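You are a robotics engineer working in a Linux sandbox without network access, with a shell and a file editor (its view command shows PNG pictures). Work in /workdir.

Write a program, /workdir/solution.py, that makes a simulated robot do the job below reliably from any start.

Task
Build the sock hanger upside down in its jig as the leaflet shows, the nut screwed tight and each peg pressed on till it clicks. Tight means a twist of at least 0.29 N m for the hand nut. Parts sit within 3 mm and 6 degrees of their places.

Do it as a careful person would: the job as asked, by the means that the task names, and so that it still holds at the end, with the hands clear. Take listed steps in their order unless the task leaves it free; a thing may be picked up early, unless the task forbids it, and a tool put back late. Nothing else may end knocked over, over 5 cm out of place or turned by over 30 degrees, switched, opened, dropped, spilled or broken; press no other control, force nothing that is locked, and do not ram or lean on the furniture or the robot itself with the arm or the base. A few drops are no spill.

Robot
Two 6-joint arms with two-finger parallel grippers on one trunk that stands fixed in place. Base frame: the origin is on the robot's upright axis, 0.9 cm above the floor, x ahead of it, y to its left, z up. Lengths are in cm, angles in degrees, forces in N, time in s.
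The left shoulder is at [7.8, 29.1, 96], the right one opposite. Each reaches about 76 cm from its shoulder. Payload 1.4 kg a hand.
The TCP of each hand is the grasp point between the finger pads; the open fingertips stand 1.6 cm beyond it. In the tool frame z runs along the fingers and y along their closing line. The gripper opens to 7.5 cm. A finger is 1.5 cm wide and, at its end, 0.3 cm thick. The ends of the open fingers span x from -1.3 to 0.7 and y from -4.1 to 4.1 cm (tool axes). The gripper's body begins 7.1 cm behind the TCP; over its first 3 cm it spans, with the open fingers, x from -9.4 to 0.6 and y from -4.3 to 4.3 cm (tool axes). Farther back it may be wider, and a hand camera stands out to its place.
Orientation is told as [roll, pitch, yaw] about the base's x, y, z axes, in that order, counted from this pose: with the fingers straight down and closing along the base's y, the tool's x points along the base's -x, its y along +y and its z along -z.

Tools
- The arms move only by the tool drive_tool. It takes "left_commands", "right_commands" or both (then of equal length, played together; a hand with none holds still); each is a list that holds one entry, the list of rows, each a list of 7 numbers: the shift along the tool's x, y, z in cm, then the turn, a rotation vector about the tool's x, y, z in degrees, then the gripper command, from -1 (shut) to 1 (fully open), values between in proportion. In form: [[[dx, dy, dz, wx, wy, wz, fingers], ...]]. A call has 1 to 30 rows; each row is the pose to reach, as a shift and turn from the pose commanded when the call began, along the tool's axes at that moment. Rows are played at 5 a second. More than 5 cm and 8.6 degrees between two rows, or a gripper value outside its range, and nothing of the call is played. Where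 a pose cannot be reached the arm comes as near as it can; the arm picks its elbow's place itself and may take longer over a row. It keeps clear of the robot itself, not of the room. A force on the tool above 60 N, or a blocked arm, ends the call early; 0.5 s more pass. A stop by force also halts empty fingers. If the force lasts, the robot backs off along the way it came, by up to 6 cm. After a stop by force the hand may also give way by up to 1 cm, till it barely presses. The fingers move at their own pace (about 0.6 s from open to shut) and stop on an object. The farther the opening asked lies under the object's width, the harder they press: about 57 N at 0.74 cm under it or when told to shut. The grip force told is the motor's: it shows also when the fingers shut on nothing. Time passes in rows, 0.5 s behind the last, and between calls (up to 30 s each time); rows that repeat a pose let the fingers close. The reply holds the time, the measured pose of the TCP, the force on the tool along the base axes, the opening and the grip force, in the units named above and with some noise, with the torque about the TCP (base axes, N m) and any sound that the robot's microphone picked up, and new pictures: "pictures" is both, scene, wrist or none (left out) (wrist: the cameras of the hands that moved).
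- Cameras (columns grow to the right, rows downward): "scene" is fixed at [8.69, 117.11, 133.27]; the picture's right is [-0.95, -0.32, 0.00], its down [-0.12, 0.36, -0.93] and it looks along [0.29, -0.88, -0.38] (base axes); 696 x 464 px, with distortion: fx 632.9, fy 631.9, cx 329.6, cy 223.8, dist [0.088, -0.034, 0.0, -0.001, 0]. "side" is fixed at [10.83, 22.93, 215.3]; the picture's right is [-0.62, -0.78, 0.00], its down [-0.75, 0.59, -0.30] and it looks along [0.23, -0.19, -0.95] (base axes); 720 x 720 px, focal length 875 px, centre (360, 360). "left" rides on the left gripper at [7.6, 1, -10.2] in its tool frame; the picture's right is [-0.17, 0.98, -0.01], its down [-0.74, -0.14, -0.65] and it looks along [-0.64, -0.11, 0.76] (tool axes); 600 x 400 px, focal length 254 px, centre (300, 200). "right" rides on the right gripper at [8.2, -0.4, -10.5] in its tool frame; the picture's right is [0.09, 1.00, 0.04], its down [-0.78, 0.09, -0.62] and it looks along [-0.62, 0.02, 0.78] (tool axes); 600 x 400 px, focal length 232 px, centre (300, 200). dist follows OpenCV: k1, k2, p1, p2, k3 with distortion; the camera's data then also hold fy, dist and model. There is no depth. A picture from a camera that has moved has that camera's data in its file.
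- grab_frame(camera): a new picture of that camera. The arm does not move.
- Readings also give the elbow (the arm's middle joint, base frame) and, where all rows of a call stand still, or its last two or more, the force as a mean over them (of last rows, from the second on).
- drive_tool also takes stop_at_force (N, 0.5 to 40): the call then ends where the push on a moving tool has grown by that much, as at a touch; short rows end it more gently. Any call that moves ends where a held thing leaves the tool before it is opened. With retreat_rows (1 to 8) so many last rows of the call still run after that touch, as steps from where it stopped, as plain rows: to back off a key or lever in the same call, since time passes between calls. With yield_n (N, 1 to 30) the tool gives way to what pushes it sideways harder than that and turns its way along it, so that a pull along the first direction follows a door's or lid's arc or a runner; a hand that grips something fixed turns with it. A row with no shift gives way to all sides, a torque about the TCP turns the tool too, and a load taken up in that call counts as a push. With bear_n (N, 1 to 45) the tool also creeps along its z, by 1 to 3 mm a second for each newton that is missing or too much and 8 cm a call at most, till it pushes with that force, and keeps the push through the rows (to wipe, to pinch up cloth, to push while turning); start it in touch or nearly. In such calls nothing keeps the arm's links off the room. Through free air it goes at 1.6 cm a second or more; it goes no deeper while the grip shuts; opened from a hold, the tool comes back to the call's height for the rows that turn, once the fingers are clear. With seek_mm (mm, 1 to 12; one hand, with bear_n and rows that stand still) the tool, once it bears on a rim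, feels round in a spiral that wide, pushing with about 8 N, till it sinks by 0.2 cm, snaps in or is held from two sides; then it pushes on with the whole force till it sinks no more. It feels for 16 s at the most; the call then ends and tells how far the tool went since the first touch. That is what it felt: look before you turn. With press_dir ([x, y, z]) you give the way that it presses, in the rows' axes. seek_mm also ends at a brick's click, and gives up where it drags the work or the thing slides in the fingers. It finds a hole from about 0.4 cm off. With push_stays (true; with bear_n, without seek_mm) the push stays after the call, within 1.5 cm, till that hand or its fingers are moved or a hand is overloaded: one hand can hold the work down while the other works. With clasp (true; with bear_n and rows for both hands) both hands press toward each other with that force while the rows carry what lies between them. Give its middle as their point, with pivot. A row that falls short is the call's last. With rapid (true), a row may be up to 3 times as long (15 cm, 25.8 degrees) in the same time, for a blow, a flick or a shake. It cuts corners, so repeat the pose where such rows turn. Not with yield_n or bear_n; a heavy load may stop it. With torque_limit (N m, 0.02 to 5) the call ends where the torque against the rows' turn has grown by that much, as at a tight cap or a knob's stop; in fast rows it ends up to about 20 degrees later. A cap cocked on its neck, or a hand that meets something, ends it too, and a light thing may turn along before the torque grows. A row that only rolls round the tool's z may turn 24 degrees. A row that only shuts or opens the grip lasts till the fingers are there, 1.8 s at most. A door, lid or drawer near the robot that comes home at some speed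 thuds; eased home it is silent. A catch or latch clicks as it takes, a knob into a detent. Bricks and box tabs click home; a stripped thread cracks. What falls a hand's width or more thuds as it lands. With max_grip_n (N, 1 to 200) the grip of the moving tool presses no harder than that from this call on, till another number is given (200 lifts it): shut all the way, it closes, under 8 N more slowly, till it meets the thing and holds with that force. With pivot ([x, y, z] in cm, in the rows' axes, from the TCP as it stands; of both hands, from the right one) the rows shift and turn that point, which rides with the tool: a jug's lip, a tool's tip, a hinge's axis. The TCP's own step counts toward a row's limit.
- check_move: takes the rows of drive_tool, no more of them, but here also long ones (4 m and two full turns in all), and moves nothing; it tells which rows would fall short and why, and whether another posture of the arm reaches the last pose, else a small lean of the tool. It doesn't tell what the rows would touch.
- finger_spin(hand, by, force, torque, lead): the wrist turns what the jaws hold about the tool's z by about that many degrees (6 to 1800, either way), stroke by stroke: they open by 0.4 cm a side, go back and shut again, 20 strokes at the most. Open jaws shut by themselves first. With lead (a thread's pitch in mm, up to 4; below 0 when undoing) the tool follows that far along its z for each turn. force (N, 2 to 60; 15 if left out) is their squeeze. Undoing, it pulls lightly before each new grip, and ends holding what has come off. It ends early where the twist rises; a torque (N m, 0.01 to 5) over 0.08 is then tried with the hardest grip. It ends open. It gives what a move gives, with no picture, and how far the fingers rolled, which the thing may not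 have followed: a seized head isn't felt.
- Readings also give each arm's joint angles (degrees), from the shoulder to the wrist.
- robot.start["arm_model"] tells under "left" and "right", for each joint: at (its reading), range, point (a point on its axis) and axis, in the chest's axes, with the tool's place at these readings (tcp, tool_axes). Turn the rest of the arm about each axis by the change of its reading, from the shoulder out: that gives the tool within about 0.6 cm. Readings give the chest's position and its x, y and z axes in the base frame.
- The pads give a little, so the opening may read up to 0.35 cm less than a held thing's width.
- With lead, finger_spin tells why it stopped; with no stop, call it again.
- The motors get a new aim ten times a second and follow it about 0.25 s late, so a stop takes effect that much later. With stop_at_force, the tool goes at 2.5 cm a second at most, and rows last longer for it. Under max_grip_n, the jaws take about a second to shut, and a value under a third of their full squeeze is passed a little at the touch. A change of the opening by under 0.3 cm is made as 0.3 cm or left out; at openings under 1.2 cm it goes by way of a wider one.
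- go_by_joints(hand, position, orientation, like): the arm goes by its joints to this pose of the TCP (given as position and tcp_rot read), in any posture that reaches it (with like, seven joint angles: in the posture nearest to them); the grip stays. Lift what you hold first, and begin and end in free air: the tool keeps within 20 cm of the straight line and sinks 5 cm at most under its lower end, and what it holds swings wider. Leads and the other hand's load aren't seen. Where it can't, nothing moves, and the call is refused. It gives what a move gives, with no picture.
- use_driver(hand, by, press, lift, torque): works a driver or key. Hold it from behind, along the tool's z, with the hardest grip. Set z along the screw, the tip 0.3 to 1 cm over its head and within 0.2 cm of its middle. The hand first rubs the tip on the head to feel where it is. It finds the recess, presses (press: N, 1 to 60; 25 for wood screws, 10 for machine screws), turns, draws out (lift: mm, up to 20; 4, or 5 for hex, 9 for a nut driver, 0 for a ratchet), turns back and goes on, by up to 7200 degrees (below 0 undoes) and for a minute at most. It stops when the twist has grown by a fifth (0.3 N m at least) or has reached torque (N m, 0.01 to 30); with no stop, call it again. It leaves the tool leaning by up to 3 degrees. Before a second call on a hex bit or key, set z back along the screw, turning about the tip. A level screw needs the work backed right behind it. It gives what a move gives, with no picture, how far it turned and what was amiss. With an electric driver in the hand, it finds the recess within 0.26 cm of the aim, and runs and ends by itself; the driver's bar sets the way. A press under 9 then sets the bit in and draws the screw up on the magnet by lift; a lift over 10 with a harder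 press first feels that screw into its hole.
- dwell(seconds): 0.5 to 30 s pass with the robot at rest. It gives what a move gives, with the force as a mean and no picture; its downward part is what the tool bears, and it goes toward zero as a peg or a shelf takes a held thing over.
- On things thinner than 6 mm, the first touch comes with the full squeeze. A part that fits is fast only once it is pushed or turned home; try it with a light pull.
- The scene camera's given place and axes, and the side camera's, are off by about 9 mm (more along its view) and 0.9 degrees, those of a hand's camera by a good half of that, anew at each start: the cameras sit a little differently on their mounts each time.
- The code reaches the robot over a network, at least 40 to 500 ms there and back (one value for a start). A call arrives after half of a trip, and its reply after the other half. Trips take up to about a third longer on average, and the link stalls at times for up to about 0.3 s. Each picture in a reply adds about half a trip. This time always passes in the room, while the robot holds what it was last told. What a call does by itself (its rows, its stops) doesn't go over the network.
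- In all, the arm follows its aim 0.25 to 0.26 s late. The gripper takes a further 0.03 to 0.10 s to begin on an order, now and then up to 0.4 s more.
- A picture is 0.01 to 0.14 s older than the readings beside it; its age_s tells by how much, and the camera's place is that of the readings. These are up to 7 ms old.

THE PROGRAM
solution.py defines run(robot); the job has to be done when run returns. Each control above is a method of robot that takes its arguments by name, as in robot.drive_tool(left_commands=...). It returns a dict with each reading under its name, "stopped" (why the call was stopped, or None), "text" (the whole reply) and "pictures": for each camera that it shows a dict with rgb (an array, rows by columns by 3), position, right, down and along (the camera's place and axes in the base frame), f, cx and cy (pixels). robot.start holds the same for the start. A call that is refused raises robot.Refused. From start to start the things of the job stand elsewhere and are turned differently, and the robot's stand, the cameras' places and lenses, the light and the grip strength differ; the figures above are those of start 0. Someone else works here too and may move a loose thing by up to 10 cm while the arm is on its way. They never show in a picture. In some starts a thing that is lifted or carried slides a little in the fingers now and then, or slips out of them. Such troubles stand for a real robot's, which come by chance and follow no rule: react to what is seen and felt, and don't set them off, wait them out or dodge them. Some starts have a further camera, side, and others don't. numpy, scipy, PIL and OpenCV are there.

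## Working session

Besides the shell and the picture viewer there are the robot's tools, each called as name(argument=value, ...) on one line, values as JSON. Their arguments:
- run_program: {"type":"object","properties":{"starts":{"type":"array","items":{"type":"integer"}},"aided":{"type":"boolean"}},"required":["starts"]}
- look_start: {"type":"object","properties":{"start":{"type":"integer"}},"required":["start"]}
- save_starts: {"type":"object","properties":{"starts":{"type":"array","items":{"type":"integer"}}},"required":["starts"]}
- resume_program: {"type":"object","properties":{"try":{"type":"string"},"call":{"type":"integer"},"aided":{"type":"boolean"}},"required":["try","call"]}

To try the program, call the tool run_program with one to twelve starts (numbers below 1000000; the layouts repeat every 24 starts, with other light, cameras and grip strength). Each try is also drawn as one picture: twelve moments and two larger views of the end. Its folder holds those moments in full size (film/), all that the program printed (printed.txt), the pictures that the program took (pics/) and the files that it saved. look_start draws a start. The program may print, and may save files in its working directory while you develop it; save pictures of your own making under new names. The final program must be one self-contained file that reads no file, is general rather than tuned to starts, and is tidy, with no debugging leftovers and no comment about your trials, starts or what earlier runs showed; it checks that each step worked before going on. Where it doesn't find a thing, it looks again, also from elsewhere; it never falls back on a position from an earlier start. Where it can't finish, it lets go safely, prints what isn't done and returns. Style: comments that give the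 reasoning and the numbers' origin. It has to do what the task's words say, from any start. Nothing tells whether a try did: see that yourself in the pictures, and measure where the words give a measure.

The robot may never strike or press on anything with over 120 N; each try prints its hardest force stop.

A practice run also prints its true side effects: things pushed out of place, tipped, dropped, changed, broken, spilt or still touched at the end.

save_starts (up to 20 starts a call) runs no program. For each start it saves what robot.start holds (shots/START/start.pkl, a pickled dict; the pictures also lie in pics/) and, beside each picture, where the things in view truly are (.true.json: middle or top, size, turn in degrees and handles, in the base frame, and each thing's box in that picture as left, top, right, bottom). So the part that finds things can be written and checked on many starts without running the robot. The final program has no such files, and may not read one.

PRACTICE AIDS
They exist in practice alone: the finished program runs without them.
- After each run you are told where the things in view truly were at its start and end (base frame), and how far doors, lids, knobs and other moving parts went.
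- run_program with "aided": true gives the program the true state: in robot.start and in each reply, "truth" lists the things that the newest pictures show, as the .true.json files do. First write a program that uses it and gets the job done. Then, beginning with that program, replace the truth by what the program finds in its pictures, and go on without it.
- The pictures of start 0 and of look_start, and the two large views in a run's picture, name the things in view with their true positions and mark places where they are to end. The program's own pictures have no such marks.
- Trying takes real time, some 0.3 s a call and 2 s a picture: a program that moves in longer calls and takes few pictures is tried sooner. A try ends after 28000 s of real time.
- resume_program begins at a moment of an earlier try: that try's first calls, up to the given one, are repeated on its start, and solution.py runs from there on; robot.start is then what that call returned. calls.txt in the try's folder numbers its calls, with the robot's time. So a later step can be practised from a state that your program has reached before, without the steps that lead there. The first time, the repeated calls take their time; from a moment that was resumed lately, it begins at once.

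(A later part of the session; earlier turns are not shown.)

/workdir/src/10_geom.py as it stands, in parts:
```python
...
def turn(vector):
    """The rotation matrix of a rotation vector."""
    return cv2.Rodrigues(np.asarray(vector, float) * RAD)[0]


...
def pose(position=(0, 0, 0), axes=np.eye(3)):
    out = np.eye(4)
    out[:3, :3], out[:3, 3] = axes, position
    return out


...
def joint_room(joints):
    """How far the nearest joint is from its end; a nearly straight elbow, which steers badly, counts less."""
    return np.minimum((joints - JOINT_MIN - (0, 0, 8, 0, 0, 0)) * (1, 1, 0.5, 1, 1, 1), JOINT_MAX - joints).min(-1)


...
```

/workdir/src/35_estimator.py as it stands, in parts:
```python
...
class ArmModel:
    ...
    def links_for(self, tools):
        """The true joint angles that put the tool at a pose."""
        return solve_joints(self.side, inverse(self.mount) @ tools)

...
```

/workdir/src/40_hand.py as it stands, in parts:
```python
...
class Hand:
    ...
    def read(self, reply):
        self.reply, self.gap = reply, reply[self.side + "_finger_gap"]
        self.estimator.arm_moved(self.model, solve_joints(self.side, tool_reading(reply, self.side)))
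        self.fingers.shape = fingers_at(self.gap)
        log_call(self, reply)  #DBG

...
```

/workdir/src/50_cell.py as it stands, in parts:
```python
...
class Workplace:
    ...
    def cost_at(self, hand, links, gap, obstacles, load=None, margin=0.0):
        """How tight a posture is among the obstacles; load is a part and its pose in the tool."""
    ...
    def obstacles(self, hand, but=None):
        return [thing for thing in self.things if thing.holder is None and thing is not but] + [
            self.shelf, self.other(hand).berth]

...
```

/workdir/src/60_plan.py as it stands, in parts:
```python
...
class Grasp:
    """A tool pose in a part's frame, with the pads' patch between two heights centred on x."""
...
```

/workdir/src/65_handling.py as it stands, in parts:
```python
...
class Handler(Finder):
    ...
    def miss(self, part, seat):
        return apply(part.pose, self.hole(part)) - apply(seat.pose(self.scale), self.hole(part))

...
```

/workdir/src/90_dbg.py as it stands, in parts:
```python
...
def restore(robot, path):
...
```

```bash
cd /workdir && cat src/65_handling.py src/70_job.py src/90_dbg.py dev/run1.py dev/story.sh dev/build.py
```

```text
# ---------------------------------------------------------------------------
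# Handling: picking a part up, laying it down, and getting it onto its pin
# ---------------------------------------------------------------------------

# How far the pin, screw or stud that a part goes onto stands above the part's seat.
PIN_TOPS = {"arm": PIN_HEIGHT, "disc": SCREW_HEIGHT - ARM_HEIGHT, "nut": SCREW_HEIGHT - ARM_HEIGHT - DISC_HEIGHT,
            "peg": STUD_HEIGHT}


class Handler(Finder):
    def hole(self, part):
        """The mouth of a part's hole, in its own frame."""
        return X * ARM_HOLE * self.scale * (part.kind == "arm")

    def pick(self, leg):
        hand, part, grasp = leg.hand, leg.part, leg.grasp
        dbg("PICK", part.kind, part.material, hand.side, grasp.label, part.position, "cost %.1f" % leg.cost, "seat" if leg.seat else "relay")  #DBG

        def tool(rise):
            return nudged(bearings(part)[leg.bearing] @ grasp.tool, Z * rise)

        planned = tool(0)
        self.travel(hand, hand.model.links_for(tool(3.5)), grasp.width * self.scale + SPARE, picture=True)
        picture = hand.picture()
        self.track(hand, picture, hand.fingers, 30)
        self.scan(hand, picture)
        moved = inverse(planned) @ tool(0)
        if part not in self.things or norm(moved[:3, 3]) > 1.2 or norm(turn_of(moved[:3, :3])) > 15:
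            raise Setback(f"the {part.kind} is not where it was")
        for _ in range(2):
            hand.move(tool(1.5), picture=True)
            self.estimator.loosen(part, doubt((0.1, 0.1, 0.02), 1))
            self.look(hand, [part])
            if norm((hand.model.pose - tool(0))[:2, 3]) < 0.3:
                break
        hand.move(tool(0))
        hand.settle(tool(0), within=0.12)
        dbg("  at grasp err", hand.model.pose[:3, 3] - tool(0)[:3, 3], truth_of(part, self.scale))  #DBG
        hand.grip(0)
        self.take(hand, part)
        hand.move(nudged(hand.model.pose, Z * 3.5), picture=True)
        self.check_hold(hand)
        dbg("  lifted gap", hand.gap, truth_of(part, self.scale))  #DBG

    def take(self, hand, part):
        """From now on the part rides with the hand, centred between its fingers."""
        frame = inverse(hand.model.pose) @ part.pose
        axis = frame[:3, 0 if part.kind == "arm" and hand.gap > 1 else 2]
        pinch = apply(inverse(frame), Z * 0.8)
        frame = nudged(frame @ pose(pinch), 0, swing(axis, axis * (1, 0, 1))) @ pose(-pinch)
        frame[1, 3] -= apply(frame, X * ARM_STUDS["yellow"] * self.scale * (part.kind == "arm"))[1]
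        part.frame, part.holder, part.mounted, hand.held = frame, hand.model, False, part
        self.estimator.put(part, doubt((0.15, 0.07, 0.15), (2, 4, 2)))

    def check_hold(self, hand):
        """Find the held part in the fingers anew: it may have slid, or slipped out."""
        part, picture = hand.held, hand.picture()
        if hand.gap < 0.3:
            raise Setback(f"the {part.kind} is not in the fingers")
        if part.kind == "peg":  # the pads have rolled it till its sides or its jaws' backs lie flat on them
            along = part.frame[:3, 2]
            side = unit(np.cross(Y, along))
            frames = [pose(part.frame[:3, 3], np.array([x, np.cross(along, x), along]).T) for x in (side, np.cross(along, side))]
            merits = []
            for part.frame in frames:
                merits.append(self.fit(hand, picture, part).merit)
            part.frame = frames[np.argmax(merits)]
        for slide in (0.05, 0.3, 0.8):
            self.estimator.loosen(part, doubt((slide, 0.02, slide), (0.5, 2 + 10 * slide, 0.5)))
            if self.track(hand, picture, part):
                return
        raise Setback(f"the {part.kind} sits oddly in the fingers")

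    def let_go(self, hand):
        """Take the push off, open the fingers and rise clear; the part stays where it is thought to be."""
        part = hand.held
        hand.relax()
        part.frame, part.holder, hand.held = part.pose, None, None
        self.estimator.put(part, doubt(0.2, 3))
        hand.grip(hand.gap + SPARE)
        hand.move(nudged(hand.model.pose, Z * 3.5), picture=True)

    def lay_down(self, hand, tool):
        """Put the held part down with the tool at this pose, after a look that the spot is still free."""
        part = hand.held
        self.travel(hand, hand.model.links_for(nudged(tool, Z * 3.5)), picture=True)
        self.scan(hand, hand.picture())
        cloud = apply(tool @ part.frame, CLOUDS[part.kind] * self.scale)
        if self.heights(cloud, PARTS).any():
            raise Setback("something lies on the spot")
        tool = nudged(tool, Z * (self.table - cloud[:, 2].min()))
        hand.move(tool)
        hand.settle(tool, within=0.15, tries=1)
        self.let_go(hand)
        middle = apply(part.pose, part.shape.middle * self.scale)
        part.frame, slack = self.resting(part.kind, middle, heading(part.pose[:3, 2 if part.kind == "peg" else 0]), part)
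        self.estimator.put(part, slack, self.jig)
        part.trust = 0.5
        self.scan(hand, hand.picture())
        dbg("  laid", part in self.things, truth_of(part, self.scale))  #DBG

    def over_seat(self, leg, rise):
        """The tool's pose that holds the part upright, this high over its seat."""
        goal = leg.seat.pose(self.scale)
        if leg.part.kind != "arm":  # a round part goes on at the heading that was planned for the tool
            axes = (leg.end @ leg.part.frame)[:3, :3]
            goal = pose(goal[:3, 3], turn(swing(axes[:, 2], goal[:3, 2])) @ axes)
        return nudged(goal, Z * rise) @ inverse(leg.part.frame)

    def miss(self, part, seat):
        return apply(part.pose, self.hole(part)) - apply(seat.pose(self.scale), self.hole(part))

    def sight(self, leg):
        """How far the held part's hole is from its seat, by one picture of both."""
        hand, part, base = leg.hand, leg.part, leg.seat.base
        self.estimator.loosen(part, doubt((0.03, 0.02, 0.03), (0.3, 0.7, 0.3)))
        self.estimator.loosen(base, doubt((0.02, 0.02, 0.01), (0.05, 0.05, 0.3)))
        picture = hand.picture()
        if not self.track(hand, picture, part, 1):
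            self.check_hold(hand)
        for thing in self.things:
            if thing.mounted:
                self.track(hand, picture, thing, 1 if thing is base else 5)
        return self.miss(part, leg.seat)

    def thread(self, leg):
        """Get the held part's hole over its pin, which leaves less than a millimetre of room.

        The part is set down on the pin's top in small hops. Resting there, its height is known, so one picture
        tells the miss in both level directions. Each landing that fails rules out a spot, so the aim moves on.
        """
        hand, part = leg.hand, leg.part
        top = PIN_TOPS[part.kind] * self.scale
        self.travel(hand, hand.model.links_for(self.over_seat(leg, top + 2.2)), picture=True)
        self.check_hold(hand)
        self.look(hand, [self.jig])
        miss = self.sight(leg)
        spots = level_grid((0, 0), 0.45, 0.025).reshape(-1, 3)[:, :2]
        untried, aim, levels, bias = np.ones(len(spots)), np.zeros(2), [], np.zeros(3)
        for _ in range(5):
            for _ in range(3):
                hand.move(nudged(self.over_seat(leg, top + 0.6), bias), picture=True)
                miss = self.sight(leg)
                dbg("  hover", miss, truth_of(part, self.scale))  #DBG
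                if norm((miss - bias)[:2]) < 0.4 and miss[2] < top + 1.2:
                    break
            for _ in range(6):
                hole = apply(part.frame, self.hole(part))
                target = apply(leg.seat.pose(self.scale), self.hole(part)) + bias + (*aim, top)
                hand.line_up(hole, target)
                hand.land(hole, target)
                miss = self.sight(leg)
                dbg("  land", miss, "want", bias + (*aim, top), truth_of(part, self.scale))  #DBG
                if miss[2] < top + bias[2] - 0.08 and norm(miss[:2]) < 0.5:  # it has dipped: see whether it goes on
                    hand.sink(hole, 2, 0.4, 2)
                    miss = self.sight(leg)
                    dbg("  sink", miss, truth_of(part, self.scale))  #DBG
                    if miss[2] < top + bias[2] - 0.25 and norm(miss[:2]) < 0.5:
                        return
                if norm(miss[:2]) > 0.7 or abs(miss[2] - top) > 0.4 or angle_between(part.pose[:3, 2], Z) > 3.5:
                    break
                ray = unit(target - hand.model.camera[:3, 3])
                spread = 0.2**2 * np.outer(ray, ray) + np.diag([0.05, 0.05, 0.06])**2  # a picture tells little of range
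                gain = spread[2] / spread[2, 2]
                levels.append(miss[2] - top)
                bias, spread = gain * np.median(levels), (spread - np.outer(gain, spread[2]))[:2, :2]
                untried *= 1 - 0.8 * ramp(norm(spots - (miss - gain * levels[-1])[:2]), 0.09, 0.04)
                chance = untried * np.exp(-np.sqrt((spots @ np.linalg.inv(spread) * spots).sum(1)))
                aim = spots[ndimage.gaussian_filter(chance.reshape(37, 37), 1.7).argmax()]
            hand.move(nudged(hand.model.pose, Z * (top + 1 - self.miss(part, leg.seat)[2])))
        raise Setback(f"the {part.kind} did not find its pin")

# ---------------------------------------------------------------------------
# The job, in the leaflet's order
# ---------------------------------------------------------------------------

class Job(Handler):
    def __init__(self, robot):
        super().__init__(robot)
        self.planner = Planner(self)
        self.seats = {}

    def seats_for(self, material):
        """The leaflet's places for the parts of a colour, on what has been built so far."""
        if material not in self.seats:
            if material == "teal":
                places = [(self.hub, pose(axes=turn(Z * 90 * k)) @ pose(X * (PIN_RADIUS - ARM_HOLE))) for k in range(4)]
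            elif material == "orange":
                places = [(self.hub, pose(Z * ARM_HEIGHT))]
            elif material == "dark":
                places = [(self.seats["orange"][0].part, pose(Z * DISC_HEIGHT))]
            elif material == "red":
                places = [(self.seats["dark"][0].part, pose(Z * NUT_HEIGHT))]
            else:
                places = [(arm.part, pose((ARM_STUDS[material], 0, ARM_HEIGHT))) for arm in self.seats["teal"]]
            self.seats[material] = [Seat(*place) for place in places]
        return self.seats[material]

    def confirm(self, hand, part, seat):
        """After letting go: does the part show on its seat?"""
        part.frame = pose(seat.pose(self.scale)[:3, 3], seat.pose(self.scale)[:3, :3] if part.kind == "arm" else
                          turn(swing(part.pose[:3, 2], Z)) @ part.pose[:3, :3])
        part.mounted = True
        self.estimator.put(part, doubt((0.05, 0.05, 0.7 if part.kind == "nut" else 0.05), (0.5, 0.5, 5 if part.kind == "peg" else 1)), seat.base)
        seen = self.look(hand, [self.jig, seat.base, part])[-1]
        dbg("  CONFIRM", seen, self.miss(part, seat), truth_of(part, self.scale))  #DBG
        if not seen and not self.track(*self.inspect(apply(part.pose, part.shape.middle)), part):
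            self.last_seen[part.material] = part.position
            self.estimator.forget(part)
            raise Setback(f"the {part.kind} did not stay on its seat")
        seat.part = part

    def click(self, leg):
        hand, part = leg.hand, leg.part
        for force in (6, 9, 12, 15, 18, 22, 26, 30):
            hand.play([hand.model.joints + hand.push_offset(part.position, -Z * force)], picture=True)
            dbg("  press", force, self.sight(leg), truth_of(part, self.scale))  #DBG
            if "click" in hand.reply["text"]:
                return

    def mount(self, leg):
        hand, part = leg.hand, leg.part
        self.thread(leg)
        if part.kind == "peg":
            self.click(leg)
        elif part.kind != "nut":
            for _ in range(3):
                height = self.miss(part, leg.seat)[2]
                if height > 0.3:
                    hand.sink(Z, 2, height, 2.5)
                    miss = self.sight(leg)
                    dbg("  seat", miss, truth_of(part, self.scale))  #DBG
        else:
            checkpoint(self, "nut", leg)  #DBG
        self.let_go(hand)
        self.confirm(hand, part, leg.seat)

    def recover(self):
        """Lift the hands out of trouble, and lay down what they still hold."""
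        for hand in self.hands:
            if not hand.parked:
                hand.resync()
                hand.move(nudged(hand.model.pose, Z * 3), picture=True)
            part = hand.held
            if part and hand.gap < 0.3:
                self.last_seen[part.material], hand.held = part.position, None
                self.estimator.forget(part)
            elif part:
                self.lay_down(hand, self.planner.spot_for(hand))

    def next_leg(self, material):
        seats = [seat for seat in self.seats_for(material) if seat.part is None]
        self.gather(material, len(seats))
        # Far seats first: the hand has to reach over the near ones.
        for seat in sorted(seats, key=lambda seat: -norm(seat.pose(self.scale)[:2, 3])):
            for relays, limit in ((False, 9), (True, math.inf)):
                legs = [self.planner.plan(part, [seat], relays) for part in self.loose(material)]
                legs = [leg for leg in legs if leg and leg.cost < limit]
                if legs:
                    return min(legs, key=lambda leg: leg.cost)
        raise Setback(f"no way to bring a {material} part to its seat")

    def fill(self, material):
        setbacks = 0
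        while any(seat.part is None for seat in self.seats_for(material)):
            try:
                leg = self.next_leg(material)
                self.pick(leg)
                if leg.seat:
                    self.mount(leg)
                    checkpoint(self, material + str(sum(seat.part is not None for seat in self.seats[material])))  #DBG
                else:
                    self.lay_down(leg.hand, leg.end)
            except Setback as setback:
                dbg("SETBACK", setback)  #DBG
                setbacks += 1
                self.recover()
                if setbacks > 3:
                    raise


def draw_fit(im, fit, k, org=(0, 0)):
    if not hasattr(fit, 'dbg'): return
    pixels, normals, misses, left, found, trust, hits = fit.dbg
    if len(pixels) != len(fit.border): return
    for p, n, m, l, h, b in zip(pixels, normals, misses, left, hits, fit.border):
        q = (p + n * (m - l) + .5 - org) * k - .5
        cv2.circle(im, (int(q[0] * 8), int(q[1] * 8)), 6 if k < 2.5 else 9, ((0, 255, 0) if b else (255, 255, 0)) if h else ((0, 0, 255) if b else (255, 0, 255)), -1, cv2.LINE_AA, 3)


def crop_fit(fit, size=400, more=()):
    pic = fit.picture
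    px = fit.dbg[0] if hasattr(fit, 'dbg') else pic.project(fit.thing.position[None])[0]
    c = (px.min(0) + px.max(0)) / 2; r = max((px.max(0) - px.min(0)).max() / 2 + 8, 25)
    k = size / (2 * r); org = c - r + .5
    M = np.array([[k, 0, (.5 - org[0]) * k - .5], [0, k, (.5 - org[1]) * k - .5]])
    im = cv2.warpAffine(np.clip(pic.rgb[..., ::-1], 0, 255).astype(np.uint8), M, (size, size), flags=cv2.INTER_CUBIC)
    for f in (fit, *more): draw_fit(im, f, k, org)
    return im




import os, pickle, time, sys
np.set_printoptions(precision=2, suppress=True, linewidth=250, legacy="1.25")
DBG = dict(calls=-2, pic=None, n=0, im=None, on=True, truth=None, clock=0.)


def dbg(*a):
    if DBG['on']: print(*a, file=open('dbg.txt', 'a'))


def log_call(hand, r):
    DBG['calls'] += 1; DBG['truth'] = r.get('truth'); DBG['clock'] = r['clock']
    ex = [l for l in r['text'].split('\n') if l.strip() and not l.startswith(('left_', 'right_', 'chest', 'clock', 'left joints allow', 'right joints allow', 'pictures', 'picture'))]
    f = sys._getframe(2); names = []
    while f and len(names) < 4: names.append(f.f_code.co_name); f = f.f_back
    if hasattr(hand, 'aim'):
        dbg('   .', 't%.1f' % r['clock'], hand.side[0], '<'.join(n for n in names if n not in ('play', 'follow')), hand.model.pose[:3, 3], 'lag', (hand.aim - hand.model.joints).round(1), 'F', r[hand.side + '_force'], 'gap', hand.gap, r['stopped'] or '', ex or '')


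def flush_pic():
    if DBG['im'] is not None:
        os.makedirs('v', exist_ok=True); cv2.imwrite('v/%03d.jpg' % DBG['n'], DBG['im'], [cv2.IMWRITE_JPEG_QUALITY, 88])


def log_fit(hand, picture, fit):
    if not DBG['on']: return
    if DBG['pic'] is not picture:
        flush_pic(); DBG['pic'] = picture; DBG['n'] += 1
        DBG['im'] = cv2.resize(np.clip(picture.rgb[..., ::-1], 0, 255).astype(np.uint8), None, fx=2, fy=2, interpolation=cv2.INTER_CUBIC)
    if fit is not None and fit.outline > 15:
        draw_fit(DBG['im'], fit, 2)
        dbg('      v%d' % DBG['n'], fit.thing.kind, fit.thing.material, 'sup %.2f out %.0f shown %.2f sur %.1f' % (fit.support, fit.outline, fit.shown, fit.surprise), fit.change)


NAMES = dict(arm='hanger arm', disc='clamp disc', nut='hand nut', peg='swivel peg', hub='hanger hub', board='pin board')
MIDS = dict(arm=1.02, disc=0.41, nut=1.27, peg=2.68, hub=-1.63, board=0.8)


def truth_of(thing, scale, frame=None):
    if not DBG['truth'] or thing.kind not in NAMES: return ''
    frame = thing.pose if frame is None else frame
    c = apply(frame, Z * MIDS[thing.kind] * scale)
    L = [t for t in DBG['truth'] if t['name'] == NAMES[thing.kind]]
    if not L: return ''
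    t = min(L, key=lambda t: norm(t['centre'] - c))
    return 'TRUE-est %s tilt %s/%.0f yaw %s/%.0f foot %s' % (t['centre'] - c, t['tilt'], angle_between(frame[:3, 2], Z), t['yaw'], heading(frame[:3, 0]), t['foot_top_z'])


def log_lead(hand, went, step):
    if DBG['on']: print(hand.side, *np.concatenate([hand.model.joints, hand.aim - hand.model.joints, went, step]).round(2), file=open('lead.txt', 'a'))


def checkpoint(W, name, *more):
    rb = W.hands[0].robot
    if not DBG['on']: return
    for h in W.hands: h.robot = None
    import types
    m = sys.modules.setdefault(Thing.__module__, types.ModuleType(Thing.__module__))
    for k, v in globals().items():
        if isinstance(v, type) and v.__module__ == Thing.__module__: setattr(m, k, v)
    pickle.dump((W, *more), open(name + '.pkl', 'wb')); dbg("SAVED", name, "clock", DBG["clock"])
    for h in W.hands: h.robot = rb


def restore(robot, path):
    import types
    m = sys.modules.setdefault(Thing.__module__, types.ModuleType(Thing.__module__))
    for k, v in globals().items():
        if isinstance(v, type) and v.__module__ == Thing.__module__: setattr(m, k, v)
    W, *more = pickle.load(open(path, 'rb'))
    for h in W.hands: h.robot = robot
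    return (W, *more)




def run(robot):
    try:
        W = Job(robot); W.survey()
        dbg('SURVEY', round(W.scale, 3), [(p.material, round(p.trust, 1), round(p.bias, 2)) for p in W.loose()]); checkpoint(W, 'survey')
        h = W.hands[0]; m = inverse(chain(h.side, h.aim)[0]) @ pose((21.9, 19.9, 78), tool_axes(-89, 12))
        r = robot.check_move(left_commands=[[[float(v) for v in (*m[:3, 3], *turn_of(m[:3, :3]), 1)]]]); dbg('CHECK', {k: v for k, v in r.items() if k != 'truth'})
        for m in ('teal', 'orange', 'dark', 'yellow'): W.fill(m)
    finally:
        flush_pic()
#!/bin/bash
# story.sh RUN START : short story of a run
grep -v "^   \|^fixture" /workdir/runs/*$1_start$2/dbg.txt | sed 's/ foot.*//; s/TRUE-est/T/; s/  */ /g; s/\[ /[/g' | cut -c1-${3:-150}
import glob,sys,re
final='final' in sys.argv
extra=[a for a in sys.argv[1:] if a.endswith('.py')]
out=[]
for f in sorted(glob.glob('/workdir/src/*.py'))+extra:
    if final and '_dbg' in f: continue
    for l in open(f):
        if final and l.rstrip().endswith('#DBG'): continue
        out.append(l)
s=''.join(out).rstrip()+'\n'
compile(s,'solution.py','exec')
open('/workdir/solution.py','w').write(s); print(s.count('\n'),'lines')
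```

```bash
cd /workdir && cat src/55_find.py
```

```text
# ---------------------------------------------------------------------------
# Finding things. Colours, seen from above, say roughly where a thing may lie;
# only a fit of its edges makes it count as found.
# ---------------------------------------------------------------------------

KIT = {"teal": ("arm", 4), "orange": ("disc", 1), "dark": ("nut", 1),
       "yellow": ("peg", 4), "blue": ("peg", 4), "red": ("peg", 1)}
# How a part rests on a level top, with its middle over the origin. A peg's jaws hang 3 degrees below its socket.
RESTS = {"arm": pose(), "disc": pose(), "nut": pose(), "peg": pose((-PEG_LENGTH / 2, 0, PEG_RADIUS + 0.07), turn(Y * 93))}


def footprint(points, yaw, cell, rim):
    """A template of the points' hull, seen from above: it adds up to 1 inside, and to -1 on a rim around it."""
    half = int((norm(points[:, :2]).max() + rim) / cell) + 2
    inside = np.zeros((2 * half + 1,) * 2, np.uint8)
    cells = (points @ turn(Z * yaw).T)[:, :2] / cell + half
    cv2.fillConvexPoly(inside, cv2.convexHull(np.int32(cells * 8)), 1, shift=3)
    around = (ndimage.distance_transform_edt(inside == 0) <= rim / cell) & (inside == 0)
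    return np.float32(inside / inside.sum() - around / max(around.sum(), 1))


def level_grid(middle, reach, cell):
    steps = np.arange(-reach, reach + cell / 2, cell)
    return np.stack([*np.meshgrid(steps + middle[0], steps + middle[1]), np.zeros((len(steps),) * 2)], -1)


def seen_from_above(picture, image, points):
    """An image's values at a grid of points in the room; 0 outside the picture."""
    pixels, depth = picture.project(points)
    return cv2.remap(np.float32(image), np.float32(pixels), None, cv2.INTER_LINEAR) * (depth > 2)


def best_places(scores, grid, yaws, count, apart):
    """The highest peaks of a stack of score maps, one for each yaw: score, position and yaw."""
    top = scores.max(0)
    for _ in range(count):
        at = np.unravel_index(top.argmax(), top.shape)
        yield top[at], grid[at], yaws[scores[(slice(None), *at)].argmax()]
        top[norm(grid - grid[at]) < apart] = -np.inf


def leaflet_layers():
    """The leaflet shows as print higher up, and as paper that is paler than the table before and beside it."""
    def strip(z, y0, y1, ahead=0.0):
        x = z * math.tan(LEAFLET_LEAN * RAD) + ahead
        return box(x - 0.7, x + 0.7, y0, y1, z, z)[0]

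    layers = [("print", strip(z, -20, 20), 0, 1) for z in (11, 16, 21)]
    for sign in (1, -1):
        layers.append(("white", strip(0, -21, 21, 1.4 * sign), 0, 2 * sign))
        layers += [("white", strip(4, end * (21 - 0.5 * sign), end * (21 - 4 * sign)), 0, 0.6 * sign) for end in (1, -1)]
    return layers


class Finder(Workplace):
    def __init__(self, robot):
        super().__init__(robot)
        self.ground, self.eyes, self.last_seen = None, [], {}

    def recall(self, hand, picture):
        """Put an arm's model back to where a picture was taken."""
        self.estimator.arm_moved(hand.model, picture.joints)
        picture.pose = hand.model.camera

    def find_fixture(self, views, kind, material, layers, period, table):
        """Search all pictures at once. A layer is (material, points of a level outline, width of its rim, weight)."""
        grid, yaws = level_grid((45, 0), 80, 1.0), np.arange(0, period, 5)
        scores = np.zeros((len(yaws), *grid.shape[:2]))
        clear = [~(picture.hidden | picture.mask(self.things + [self.shelf], self.scale, 3)) for _, picture in views]
        votes = {look: [(2 * likeness(picture.rgb, look) - 1) * free for (_, picture), free in zip(views, clear)]
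                 for look in {layer[0] for layer in layers}}
        for look, points, rim, weight in layers:
            level = grid + Z * (table + points[0, 2])
            total, count = (sum(seen_from_above(picture, image, level) for (_, picture), image in zip(views, images))
                            for images in (votes[look], clear))
            evidence = np.float32(total / (count + 1))
            scores += [weight * cv2.filter2D(evidence, -1, footprint(points, yaw, 1.0, rim)) for yaw in yaws]
        if kind == "leaflet":  # it faces the robot and can't stand in the jig
            scores[np.abs(angle_gap(yaws[:, None, None], np.arctan2(grid[..., 1], grid[..., 0]) / RAD)) > 45] = -np.inf
            scores[:, norm((grid - self.jig.position)[..., :2]) < 18] = -np.inf
        found = []
        for _, position, yaw in best_places(scores, grid, yaws, 3, 5):
            thing = Thing(kind, SHAPES[kind], material, pose(position + Z * table, turn(Z * yaw)), scales=kind != "leaflet")
            slack = doubt((1.3, 1.3, 1.0 if kind == "jig" else 0.02), (0.05, 5 if kind == "leaflet" else 0.05, 3), turn(Z * yaw))
            worth = []
            for hand, picture in views:
                self.recall(hand, picture)
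                fit = self.fit(hand, picture, thing, slack)
                worth.append(fit.support**2 * fit.outline)
            found.append((sum(worth), thing, worth))
        _, thing, worth = max(found, key=lambda entry: entry[0])
        dbg("fixture", kind, [(round(f[0]), f[1].position, round(heading(f[1].pose[:3, 0]))) for f in found])  #DBG
        self.estimator.put(thing, slack, self.jig)
        # Weak evidence first, while the arms' errors are large; the leaflet's print is easily taken for its edge.
        for scatter, index in itertools.product((200, 60 if kind == "leaflet" else 15), np.argsort(worth)[::-1]):
            self.recall(*views[index])
            thing.trust += self.track(*views[index], thing, scatter, 0.45)
        if not thing.trust and kind != "leaflet":  # an unsure leaflet is still worth keeping clear of
            self.estimator.forget(thing)
            return None
        return thing

    def find_fixtures(self, views):
        """Find the jig with its hub, the pin board and the leaflet."""
        plate, top = SHAPES["jig"].corners[0][4:], circle(4, DECK)
        self.jig = self.find_fixture(views, "jig", "wood", [("wood", plate, 4, 1), ("white", top, 0, 0.5)], 90, TABLE_GUESS)
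        if self.jig is None:
            raise Setback("the jig is not in sight")
        self.hub = Thing("hub", SHAPES["hub"], "white", self.jig.pose @ pose(Z * DECK * self.scale))
        self.hub.mounted = True
        self.estimator.put(self.hub, doubt((0.08, 0.08, 0.03), (0.1, 0.1, 0.8)), self.jig)
        self.find_fixture(views, "board", "wood", [("wood", SHAPES["board"].corners[0][4:], 3, 1)], 90, self.table)
        self.find_fixture(views, "leaflet", "white", leaflet_layers(), 360, self.table)

    def heights(self, points, kinds=("jig", "board"), but=None):
        """The height above the table of what lies under each point, up to a part's thickness above the plates."""
        levels = np.arange(0.1, 2.6, 0.2) * self.scale
        probes = (points[:, None] * (1, 1, 0) + np.outer(self.table + levels, Z)).reshape(-1, 3)
        filled = np.zeros(len(probes), bool)
        for thing in self.things:
            if thing is not but and thing.holder is None and thing.kind in kinds:
                filled |= thing.shape.distances(apply(inverse(thing.pose), probes) / self.scale, 0.1) < 0
        return (filled.reshape(len(points), -1) * (levels + 0.1 * self.scale)).max(1)

    def resting(self, kind, position, yaw, but=None):
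        """The pose of a part that lies there with its middle lowest, and its doubt, which is larger near a step."""
        frame = pose((*position[:2], self.table), turn(Z * yaw))
        rest = pose(RESTS[kind][:3, 3] * self.scale, RESTS[kind][:3, :3])
        cloud = apply(rest, CLOUDS[kind] * self.scale)
        even = np.ptp(self.heights(apply(frame, cloud * (1.05, 1.2, 1)), ("jig", "board", *PARTS), but)) < 0.1
        lift, tilt = (0.03, 0.5) if even else (0.2, 3 if kind == "arm" else 7)
        spin = (12, max(tilt, 2), 7) if kind == "peg" else (tilt, tilt, 5)
        along = np.linspace(cloud[:, 0].min(), cloud[:, 0].max(), 21)
        under = np.minimum(self.heights(apply(frame, np.outer(along, X))), PLATE * self.scale)
        slopes = np.linspace(-0.3, 0.3, 31)
        middles = (under - np.outer(slopes, along)).max(1)
        propped = pose(Z * middles.min(), turn(-Y * math.atan(slopes[middles.argmin()]) / RAD))
        return frame @ propped @ rest, doubt((0.35, 0.35, lift), spin, frame[:3, :3])

    def other_ways(self, part):
        """Poses that look much like a part's own: the same way round, and end for end."""
        ends = [part.pose]
        if part.kind in ("arm", "peg"):
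            middle = Z * PEG_LENGTH / 2 * self.scale if part.kind == "peg" else 0 * Z
            along = part.pose[:3, 2 if part.kind == "peg" else 0]
            aside = unit(np.cross(Z, along))
            flip = turn(180 * np.cross(along, aside)) @ turn(aside * 6 * (part.kind == "peg"))
            ends.append(nudged(part.pose @ pose(middle), 0, turn_of(flip)) @ pose(-middle))
        return [[end @ pose(axes=turn(Z * roll)) for roll in ((0, 90) if part.kind == "peg" else (0,))] for end in ends]

    def try_ways(self, hand, picture, part, slack):
        """The best fit for each way round of a part."""
        others = [thing for thing in self.screens() if thing is not part]
        fits = []
        for frames in self.other_ways(part):
            twins = [Thing(part.kind, part.shape, part.material, frame) for frame in frames]
            for twin in twins:
                twin.tints = part.tints
            fits.append(max((self.estimator.fit(hand.model, picture, twin, others, slack) for twin in twins),
                            key=lambda fit: fit.merit))
        return fits

    def review(self, hand, picture, part):
        """Check a loose part against a picture: is it still there, and which way round? Tells whether it was seen."""
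        middle = apply(part.pose, part.shape.middle * self.scale)
        if not picture.contains(middle):
            return False
        sharpness = min(picture.focal[0] / norm(middle - picture.pose[:3, 3]) / 10, 1.5)**2  # 1 at 10 pixels a cm
        fits = self.try_ways(hand, picture, part, doubt((0.2, 0.2, 0.1), 5 if part.kind == "peg" else 2))
        weight = sharpness * min(fit.shown for fit in fits)**2
        support = max(fit.support for fit in fits)
        part.trust = min(part.trust + weight * np.interp(support, (0.35, 0.6, 0.8), (-3, 0, 1)), 2)
        dbg("      review", part.material, middle, "w %.2f" % weight, [(round(f.support, 2), round(f.merit, 2)) for f in fits], "trust %.1f bias %.2f" % (part.trust, part.bias))  #DBG
        if part.trust < 0:
            self.last_seen[part.material] = middle
            self.estimator.forget(part)
        if support < 0.6:
            return False
        part.bias = min(part.bias + weight * (fits[0].merit - fits[-1].merit), 0.3)
        best = fits[0] if part.bias >= 0 else fits[-1]
        if not np.allclose(best.start, part.pose) and (part.bias < 0 or weight > 0.4):
            self.enter(part, best.start)
        part.bias = abs(part.bias)
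        self.estimator.loosen(part, doubt((0.05, 0.05, 0.01), 0.5))
        if self.track(hand, picture, part):
            return True
        self.enter(part, best.pose)  # it has been pushed a little
        return self.track(hand, picture, part)

    def enter(self, part, frame):
        middle = apply(frame, part.shape.middle * self.scale)
        part.frame = frame
        yaw = heading(frame[:3, 2 if part.kind == "peg" else 0])
        self.estimator.put(part, self.resting(part.kind, middle, yaw, part)[1], self.jig)

    def discover(self, hand, picture, material):
        """Enter the parts of one colour that a picture shows and that aren't known yet."""
        kind = KIT[material][0]
        outline = apply(RESTS[kind], CLOUDS[kind]) * self.scale
        height = self.table + outline[:, 2].mean()
        like = likeness(picture.rgb, material)
        if material in ("yellow", "orange", "red"):  # on and near wood, only what is more vivid than the wood counts
            wood = self.jig.tints.get(hand.side, COLOURS["wood"][::2])
            hue, saturation, _ = hsv(picture.rgb)
            like *= ramp(np.abs(angle_gap(hue, wood[0])) / 50 + saturation - wood[1], 0.1, 0.25)
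        blind = picture.hidden | picture.mask([self.shelf] + [t for t in self.things if t.kind == "leaflet"], self.scale, 3)
        known = picture.mask([thing for thing in self.things if thing.kind in PARTS], self.scale, 2)
        count, labels, boxes, centres = cv2.connectedComponentsWithStats(np.uint8((like > 0.5) & ~blind & ~known))
        area = cv2.contourArea(cv2.convexHull(np.float32(outline[:, :2])))
        yaws = np.arange(0, 180, {"arm": 6, "peg": 12}.get(kind, 180))
        for label in range(1, count):
            centre = picture.on_level(centres[label], height)
            reach = norm(centre - picture.pose[:3, 3])
            share = boxes[label, cv2.CC_STAT_AREA] * (picture.project(centre)[1] / picture.focal[0])**2 / area
            if not 0.2 < share < 8 or reach > 55:
                continue
            grid = level_grid(centre, 2 * SHAPES[kind].radius + 3, 0.25)
            level = grid + Z * (height + min(self.heights(centre[None])[0], PLATE))
            blob = cv2.dilate(np.uint8(labels == label), np.ones((5, 5), np.uint8)) * like
            for _ in range(1 + int(share)):
                plan = seen_from_above(picture, blob * ~known, level)
                scores = np.array([cv2.filter2D(plan, -1, footprint(outline, yaw, 0.25, 0.5)) for yaw in yaws])
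                places = [place for place in best_places(scores, grid, yaws, 2, 1.0) if place[0] > 0.2]
                part = next(filter(None, (self.prove(hand, picture, material, *place[1:]) for place in places)), None)
                if part is None:
                    break
                known |= picture.mask([part], self.scale, 2)

    def prove(self, hand, picture, material, position, yaw):
        """Enter a part that is thought to lie there, if its edges bear that out."""
        kind = KIT[material][0]
        frame, slack = self.resting(kind, position, yaw)
        fit = max(self.try_ways(hand, picture, Thing(kind, SHAPES[kind], material, frame), slack), key=lambda fit: fit.merit)
        middle = apply(fit.pose, SHAPES[kind].middle * self.scale)
        dbg("      prove", material, middle, "sup %.2f shown %.2f out %.0f sur %.1f" % (fit.support, fit.shown, fit.outline, fit.surprise))  #DBG
        taken = any(thing.shape.distances(apply(inverse(thing.pose), middle[None]) / self.scale, 1)[0] < 0.25
                    for thing in self.things if thing.kind in PARTS)
        if fit.support < 0.72 or fit.shown < 0.6 or fit.surprise > 5 or taken:
            return None
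        part = fit.thing
        self.estimator.put(part, slack, self.jig)
        self.estimator.believe(hand.model, fit, 3)
        self.review(hand, picture, part)
        return part

    def scan(self, hand, picture):
        """Bring everything that a picture shows up to date; gives the loose parts that were seen again."""
        for thing in self.things:
            if thing.kind in ("jig", "board"):
                self.track(hand, picture, thing)
        seen = [part for part in self.loose() if self.review(hand, picture, part)]
        for material, (_, count) in KIT.items():
            if sum(t.material == material and (t.mounted or t in seen or t.holder is not None) for t in self.things) < count:
                self.discover(hand, picture, material)
        return seen

    def loose(self, material=None):
        return [thing for thing in self.things if thing.kind in PARTS and not thing.mounted
                and thing.holder is None and material in (None, thing.material)]

    def in_sight(self, eye, points):
        """Which points no fixture and no mounted part hides from an eye."""
        free = np.ones(len(points), bool)
        for thing in self.things + [self.shelf]:
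            if thing.mounted or thing.kind not in PARTS:
                into, size = inverse(thing.pose), self.scale if thing.scales else 1.0
                free &= ~thing.shape.hides(apply(into, eye) / size, apply(into, points) / size)
        return free

    def inspect(self, target):
        """Take a close picture of a place, from another side than the last times; gives the hand and the picture."""
        options = []
        around = target + circle(2.2, 0.3, sides=8)
        for hand, swivel, tilt, reach in itertools.product(self.hands, (0, -35, 35, -75, 75), (-12, 0, 15, 30), (20, 25, 32)):
            axes = tool_axes(heading(target - MOUNT[hand.side]) + swivel, tilt)
            # The place is to show a little above the picture's middle, clear of the fingers.
            tool = pose(target - axes @ apply(hand.model.camera_on_tool, turn(X * 18) @ Z * reach), axes)
            links, eye = hand.model.links_for(tool), apply(tool, hand.model.camera_on_tool[:3, 3])
            if joint_room(links) > 1:
                cost = reach / 8 + abs(swivel) / 80 + abs(tilt) / 40 + 8 * np.mean(~self.in_sight(eye, around))
                cost += sum(3 * ramp(norm(eye - old), 12, 0) for old in self.eyes[-12:]) + 0.4 * hand.parked
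                options.append((cost, hand, links, eye))
        for _, hand, links, eye in sorted(options, key=lambda option: option[0]):
            if self.cost_at(hand, links, hand.OPEN, self.obstacles(hand), margin=1.5) < 0.5:
                self.eyes.append(eye)
                self.travel(hand, links, hand.OPEN, picture=True)
                return hand, hand.picture()
        raise Setback("no camera can get near that place")

    def search(self, material, count):
        """Look over the table, beginning where such a part was last seen, till enough of them are known."""
        points = level_grid((45, 0), 80, 4).reshape(-1, 3) + Z * (self.table + 1.5)
        hull = cv2.convexHull(np.float32(self.ground))
        beyond = np.array([-cv2.pointPolygonTest(hull, (float(x), float(y)), True) for x, y, _ in points])
        order = norm(points - self.last_seen.get(material, self.jig.position)) + 3 * np.maximum(beyond, 0)
        left = (beyond < 18) & (self.heights(points) < 2)
        for _ in range(30):
            if len(self.loose(material)) >= count or not left.any():
                break
            target = points[left][order[left].argmin()]
            left &= norm(points - target) > 5
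            with contextlib.suppress(Setback):
                hand, picture = self.inspect(target)
                self.scan(hand, picture)
                eye = picture.pose[:3, 3]
                shown = seen_from_above(picture, ~picture.hidden, points[None])[0] > 0.5
                whole = [self.in_sight(eye, points + shift) for shift in circle(1.5, 0, sides=3)]
                left &= ~(shown & picture.contains(points, 25) & np.all(whole, 0) & (norm(points - eye) < 34))

    def gather(self, material, count):
        """Make sure of this many loose parts of a colour: where they are and which way round they lie."""
        for _ in range(2):
            self.search(material, count)
            for part, _ in itertools.product(self.loose(material), range(2)):
                if part in self.things and (part.trust < 1 or part.bias < {"arm": 0.04, "peg": 0.12}.get(part.kind, 0)):
                    with contextlib.suppress(Setback):
                        self.scan(*self.inspect(apply(part.pose, part.shape.middle * self.scale)))
            for part in sorted(self.loose(material), key=lambda part: -part.trust)[count:]:
                self.estimator.forget(part)  # more than the kit has

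    def survey(self):
        """Calibrate the cameras, sweep them over the table from above the leaflet's height, and find everything."""
        views = []
        for hand in self.hands:
            self.calibrate(hand)
            hand.follow([hand.park], opening=hand.OPEN, picture=True)
            views.append((hand, hand.picture()))
        for hand in self.hands:
            for outward, *others in ((45, 8, -8, 82), (0, 15, -22, 77), (-45, 15, -22, 77), (-55, 0, 3, 84), (-10, 0, 3, 84)):
                hand.follow([np.array([outward * np.sign(hand.park[0]), *others, 0, 0])], picture=True)
                views.append((hand, hand.picture()))
            hand.follow([hand.park])
        try:
            self.find_fixtures(views)
            for view in views:
                self.recall(*view)
                self.scan(*view)
        finally:
            for hand in self.hands:
                hand.read(hand.reply)
        self.mark_ground()
        for material, (_, count) in KIT.items():
            self.gather(material, count)
        self.mark_ground()

    def mark_ground(self):
        """The table is known to reach as far as things stand on it."""
        corners = [apply(thing.pose, thing.shape.corners[0] * self.scale) for thing in self.things if thing.trust >= 1]
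        self.ground = np.vstack([points[points[:, 2] < self.table + 3, :2] for points in corners])
```

```bash
cd /workdir && cat src/35_estimator.py
```

```text
# ---------------------------------------------------------------------------
# The estimator: one Kalman filter over the errors of both arms and their
# cameras, the kit's size, and the pose of every thing. Each picture improves
# all of them, so the arms calibrate themselves while they work.
# ---------------------------------------------------------------------------

class ArmModel:
    """Where an arm's tool and camera truly are, given its motors' readings."""

    MOUNT, CAMERA, JOINTS, STRAY = slice(0, 6), slice(6, 12), slice(12, 34), slice(28, 34)
    # Standard deviations, after the robot's description and a calibration of its arms.
    DEVIATIONS = np.array([0.4, 0.4, 0.4, 0.6, 0.6, 0.3,  # the mount's shift and tilt
                           0.5, 0.5, 0.5, 0.45, 0.45, 0.45,  # the camera's shift and turn on its bracket
                           0.7, 0.7, 0.7, 2.8, 2.8, 2.8,  # the joints' zeros
                           0.3, 0.3, 0.4, 0.3,  # the sag of shoulder, elbow and two wrist joints
                           0.07, 0.04, 0.04, 0.07, 0.07, 0.07,  # the gears' play, apart from its usual size
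                           0.11, 0.07, 0.07, 0.14, 0.15, 0.13])  # what strays anew with each move
    USUAL_PLAY = np.array([0.15, 0.03, 0.03, 0.06, 0.12, 0.08])

    def __init__(self, side, camera_on_tool, slot):
        self.side, self.bracket, self.slot = side, camera_on_tool, slot
        self.errors = np.concatenate([np.zeros(22), self.USUAL_PLAY, np.zeros(6)])
        self.joints = np.zeros(6)
        self.lag = np.zeros(6)  # at which end of its play each gear stands, -1 to 1
        self.refresh()

    @staticmethod
    def terms(joints, lag, stray=np.ones(6)):
        """How the joints' errors add to their angles. Links sag by how far they stand out from the upright."""
        _, shoulder, elbow, pitch, swivel, _ = joints * RAD
        hand = shoulder + elbow + pitch
        sag = np.diag([0, math.sin(shoulder), math.cos(shoulder + elbow), math.tanh(2.5 * math.cos(hand)),
                       math.tanh(3 * math.sin(hand) * math.sin(swivel)), 0])
        return np.hstack([np.eye(6), sag[:, 1:5], -np.diag(lag), np.diag(stray)])

    def refresh(self):
        shift, spin = self.errors[self.MOUNT].reshape(2, 3)
        self.mount = nudged(pose(MOUNT[self.side]), shift, spin) @ pose(-MOUNT[self.side])
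        self.links = self.joints + self.terms(self.joints, self.lag) @ self.errors[self.JOINTS]
        self.pose = self.mount @ chain(self.side, self.links)[0]
        self.camera_on_tool = nudged(self.bracket, *self.errors[self.CAMERA].reshape(2, 3))
        self.camera = self.pose @ self.camera_on_tool

    def links_for(self, tools):
        """The true joint angles that put the tool at a pose."""
        return solve_joints(self.side, inverse(self.mount) @ tools)

    def joints_for(self, links):
        """The motor angles that take the joints from where they are to these true angles."""
        step = links - self.links
        lag = np.where(np.abs(step) > 0.05, np.sign(step), self.lag)
        return links - self.terms(links, lag, np.exp(-np.abs(step) / 3)) @ self.errors[self.JOINTS]


def doubt(shift, spin, axes=np.eye(3)):
    """The covariance of a pose, from standard deviations along and about some axes."""
    root = np.kron(np.eye(2), axes) * np.concatenate([shift * np.ones(3), spin * np.ones(3)])
    return root @ root.T


def carried(point, pivot):
    """Shift and turn at point that follow from a shift and a turn at pivot."""
    out = np.eye(6)
    out[:3, 3:] = -skew(point - pivot) * RAD
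    return out


class Estimator:
    def __init__(self):
        self.scale = 1.0
        self.covariance = np.array([[0.04**2]])  # sizes differ "by some percent"
        self.arms, self.things, self.spare_slots = [], [], []

    def grow(self, deviations):
        first = len(self.covariance)
        self.covariance = np.pad(self.covariance, (0, len(deviations)))
        slot = np.arange(first, first + len(deviations))
        self.covariance[slot, slot] = np.square(deviations)
        return slot

    def add_arm(self, side, camera_on_tool):
        self.arms.append(ArmModel(side, camera_on_tool, self.grow(ArmModel.DEVIATIONS)))
        return self.arms[-1]

    def arm_moved(self, arm, joints):
        """New readings: the stray errors are forgotten by how far the joints went or turned back."""
        step = joints - arm.joints
        lag = np.clip(arm.lag + step / 0.17, -1, 1)
        kept = np.exp(-np.abs(step) / 3 - np.abs(lag - arm.lag) / 4 - np.abs(step).max() / 20)
        slot = arm.slot[arm.STRAY]
        self.covariance[slot, :] *= kept[:, None]
        self.covariance[:, slot] *= kept
        self.covariance[slot, slot] += (1 - kept**2) * arm.DEVIATIONS[arm.STRAY]**2
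        arm.errors[arm.STRAY] *= kept
        # No model is exact, so a little of all else is forgotten too.
        self.covariance[arm.slot, arm.slot] += (1 - kept.min()) * (0.01 * arm.DEVIATIONS)**2
        self.covariance[0, 0] += (1 - kept.min()) * 0.0003**2
        arm.joints, arm.lag = joints, lag
        arm.refresh()

    def put(self, thing, covariance, on=None):
        """Enter a thing anew, with this doubt of its pose on top of the doubt of what it rests on."""
        if thing not in self.things:
            thing.slot = self.spare_slots.pop() if self.spare_slots else self.grow(np.zeros(6))
            self.things.append(thing)
        self.covariance[thing.slot, :] = self.covariance[:, thing.slot] = 0
        if on is not None:
            link = np.zeros((6, len(self.covariance)))
            link[:, on.slot] = carried(thing.position, on.position)
            link[:3, 0] = (thing.position - on.position) / self.scale * (1 if thing.mounted else Z)
            shared = link @ self.covariance
            self.covariance[thing.slot, :], self.covariance[:, thing.slot] = shared, shared.T
            self.covariance[np.ix_(thing.slot, thing.slot)] = shared @ link.T
        self.loosen(thing, covariance)

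    def loosen(self, thing, covariance):
        self.covariance[np.ix_(thing.slot, thing.slot)] += covariance

    def forget(self, thing):
        self.things.remove(thing)
        self.spare_slots.append(thing.slot)
        thing.slot = None

    def link(self, arm, thing):
        """How the errors of the state show as a thing's shift, turn and size before an arm's camera."""
        out = np.zeros((7, len(self.covariance)))
        at, tool = thing.position, np.kron(np.eye(2), arm.pose[:3, :3])
        out[6, 0] = thing.scales
        out[:6, arm.slot[arm.CAMERA]] = -carried(at, arm.camera[:3, 3]) @ tool
        if thing.slot is not None:
            out[:6, thing.slot] = np.eye(6) if thing.holder is None else np.kron(np.eye(2), thing.holder.pose[:3, :3])
        for model, sign in ((arm, -1), (thing.holder, 1)):
            if model is not None:
                by_joint = jacobian(model.side, model.joints, at) @ model.terms(model.joints, model.lag)
                out[:6, model.slot[model.MOUNT]] += sign * carried(at, MOUNT[model.side])
                out[:6, model.slot[model.JOINTS]] += sign * by_joint
        return out

    def fit(self, arm, picture, thing, others, slack=np.zeros((6, 6)), guess=()):
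        """Fit a thing without believing the result yet; slack widens the search, guess shifts its start."""
        picture.pose = arm.camera
        link = self.link(arm, thing)
        prior = link @ self.covariance @ link.T + np.pad(slack, (0, 1))
        eye, sizes = picture.pose[:3, 3], {True: self.scale, False: 1.0}
        middle = apply(thing.pose, thing.shape.middle * sizes[thing.scales]) - eye
        near = []
        for other in others:
            offset = apply(other.pose, other.shape.middle * sizes[other.scales]) - eye
            foot = middle * np.clip(offset @ middle / (middle @ middle), 0, 1)
            if other is not thing and norm(offset - foot) < 1.1 * (other.shape.radius + thing.shape.radius) + 1:
                near.append(other)
        return Fit(picture, thing, self.scale, prior, near, thing.tints.get(arm.side), guess)

    def believe(self, arm, fit, scatter):
        """The Kalman update with a fit's evidence, in information form; scatter weakens the evidence."""
        thing, link = fit.thing, self.link(arm, fit.thing)
        shared = self.covariance @ link.T
        gain = shared @ np.linalg.inv(scatter * np.eye(7) + fit.information @ link @ shared)
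        change = gain @ fit.pull
        self.covariance -= gain @ fit.information @ shared.T
        self.covariance = (self.covariance + self.covariance.T) / 2
        self.scale += change[0]
        for model in self.arms:
            model.errors += change[model.slot]
            model.refresh()
        for other in self.things:
            other.frame = nudged(other.frame, change[other.slot[:3]], change[other.slot[3:]])
        fit.picture.pose = arm.camera
        if thing.material in COLOURS and len(fit.inside) > 10:
            hue, saturation, _ = hsv(fit.picture.sample(fit.inside[None]))
            usual = COLOURS[thing.material][0]
            seen = np.array([usual + np.median(angle_gap(hue, usual)), np.median(saturation)])
            thing.tints[arm.side] = 0.7 * thing.tints.get(arm.side, seen) + 0.3 * seen
```

View /workdir/start0/pics/000_side.png

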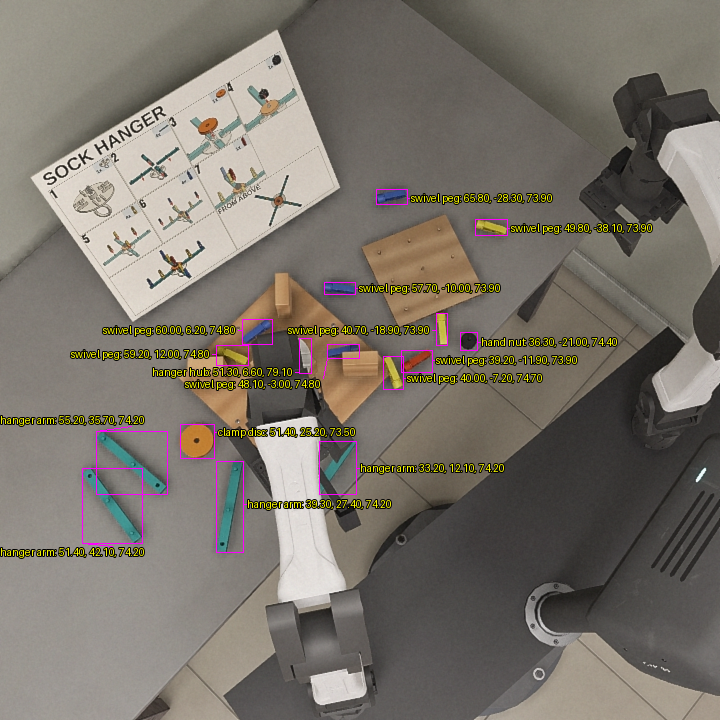

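```bash
cd /workdir && cat dev/ck.py; python dev/build.py dev/run1.py; grep -n "578.8\|578\.[0-9]" runs/017_start3/calls.txt | cut -c1-200; grep -n " 570\.[0-9]" runs/017_start5/calls.txt | cut -c1-200; head -3 runs/017_start3/calls.txt | cut -c1-250
cat > /tmp/a.py <<'E'
exec(open('/workdir/dev/ck.py').read())
for s in (3,5):
    W,leg=restore(None,f'/workdir/runs/017_start{s}/nut.pkl')
    h=leg.hand
    print(s,h.side,leg.grasp.label,h.model.links,W.hub.position,W.scale,h.gap, W.miss(leg.part,leg.seat))
    axis=leg.seat.pose(W.scale)
    for hand in W.hands:
      for tilt in (-12,0,12,24,34,44):
        g=Grasp(0,0.3,1.3,0,tilt,2.6,0)
        ok=''
        for yaw in range(-180,180,10):
            t=pose(axis[:3,3],turn(Z*yaw))@g.tool
            l=hand.model.links_for(t)
            r=joint_room(l)
            ok+= '.' if r<2 else ('x' if W.cost_at(hand,l,4,W.obstacles(hand,leg.part))>5 else ('#' if r>10 else '+'))
        print(hand.side[0],'%3d'%tilt,ok)
E
python /tmp/a.py
```

```text
import sys,glob; sys.path.insert(0,'/workdir/dev')
G={'__name__':'<run_path>'}; exec(compile(''.join(open(f).read() for f in sorted(glob.glob('/workdir/src/*.py'))),'solution.py','exec'),G); globals().update({k:v for k,v in G.items() if k!='__name__'})
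DBG['on']=False
2070 lines
302:302 578.8 s drive_tool
315:315 570.6 s drive_tool
1 1.5 s drive_tool
2 4.6 s drive_tool
3 6.6 s drive_tool
3 right (0, 0.3, 0, 44) [ 36.22  32.12   4.86  41.6  -41.75  71.79] [ 45.3  -12.07  81.84] 0.9669011623927621 2.48 [-0.09  0.04  0.74]
l -12 ....................................
l   0 ....................................
l  12 ....................................
l  24 ....................................
l  34 .........++######++.................
l  44 ........+##########+................
r -12 .........######++........++######...
r   0 .........+######################+...
r  12 .........+######################+...
r  24 ..........+####################+....
r  34 ...........####################.....
r  44 ...........+##################+.....
5 right (0, 0.3, 0, 24) [33.64 21.19 17.53 27.18 -0.32  0.96] [39.34 -7.56 81.81] 1.0406639341571655 2.72 [0.12 0.09 0.68]
l -12 .+#++..................+#+..........
l   0 ..+++.................++++..........
l  12 ..+++++++++++++++++++++++...........
l  24 ....++###############++.............
l  34 .....+###############+..............
l  44 .....+################..............
r -12 .........+########++++++++########..
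r   0 ..........+######################+..
r  12 ..........+######################...
r  24 ...........+####################+...
r  34 ...........+####################....
r  44 ............+##################+....
```

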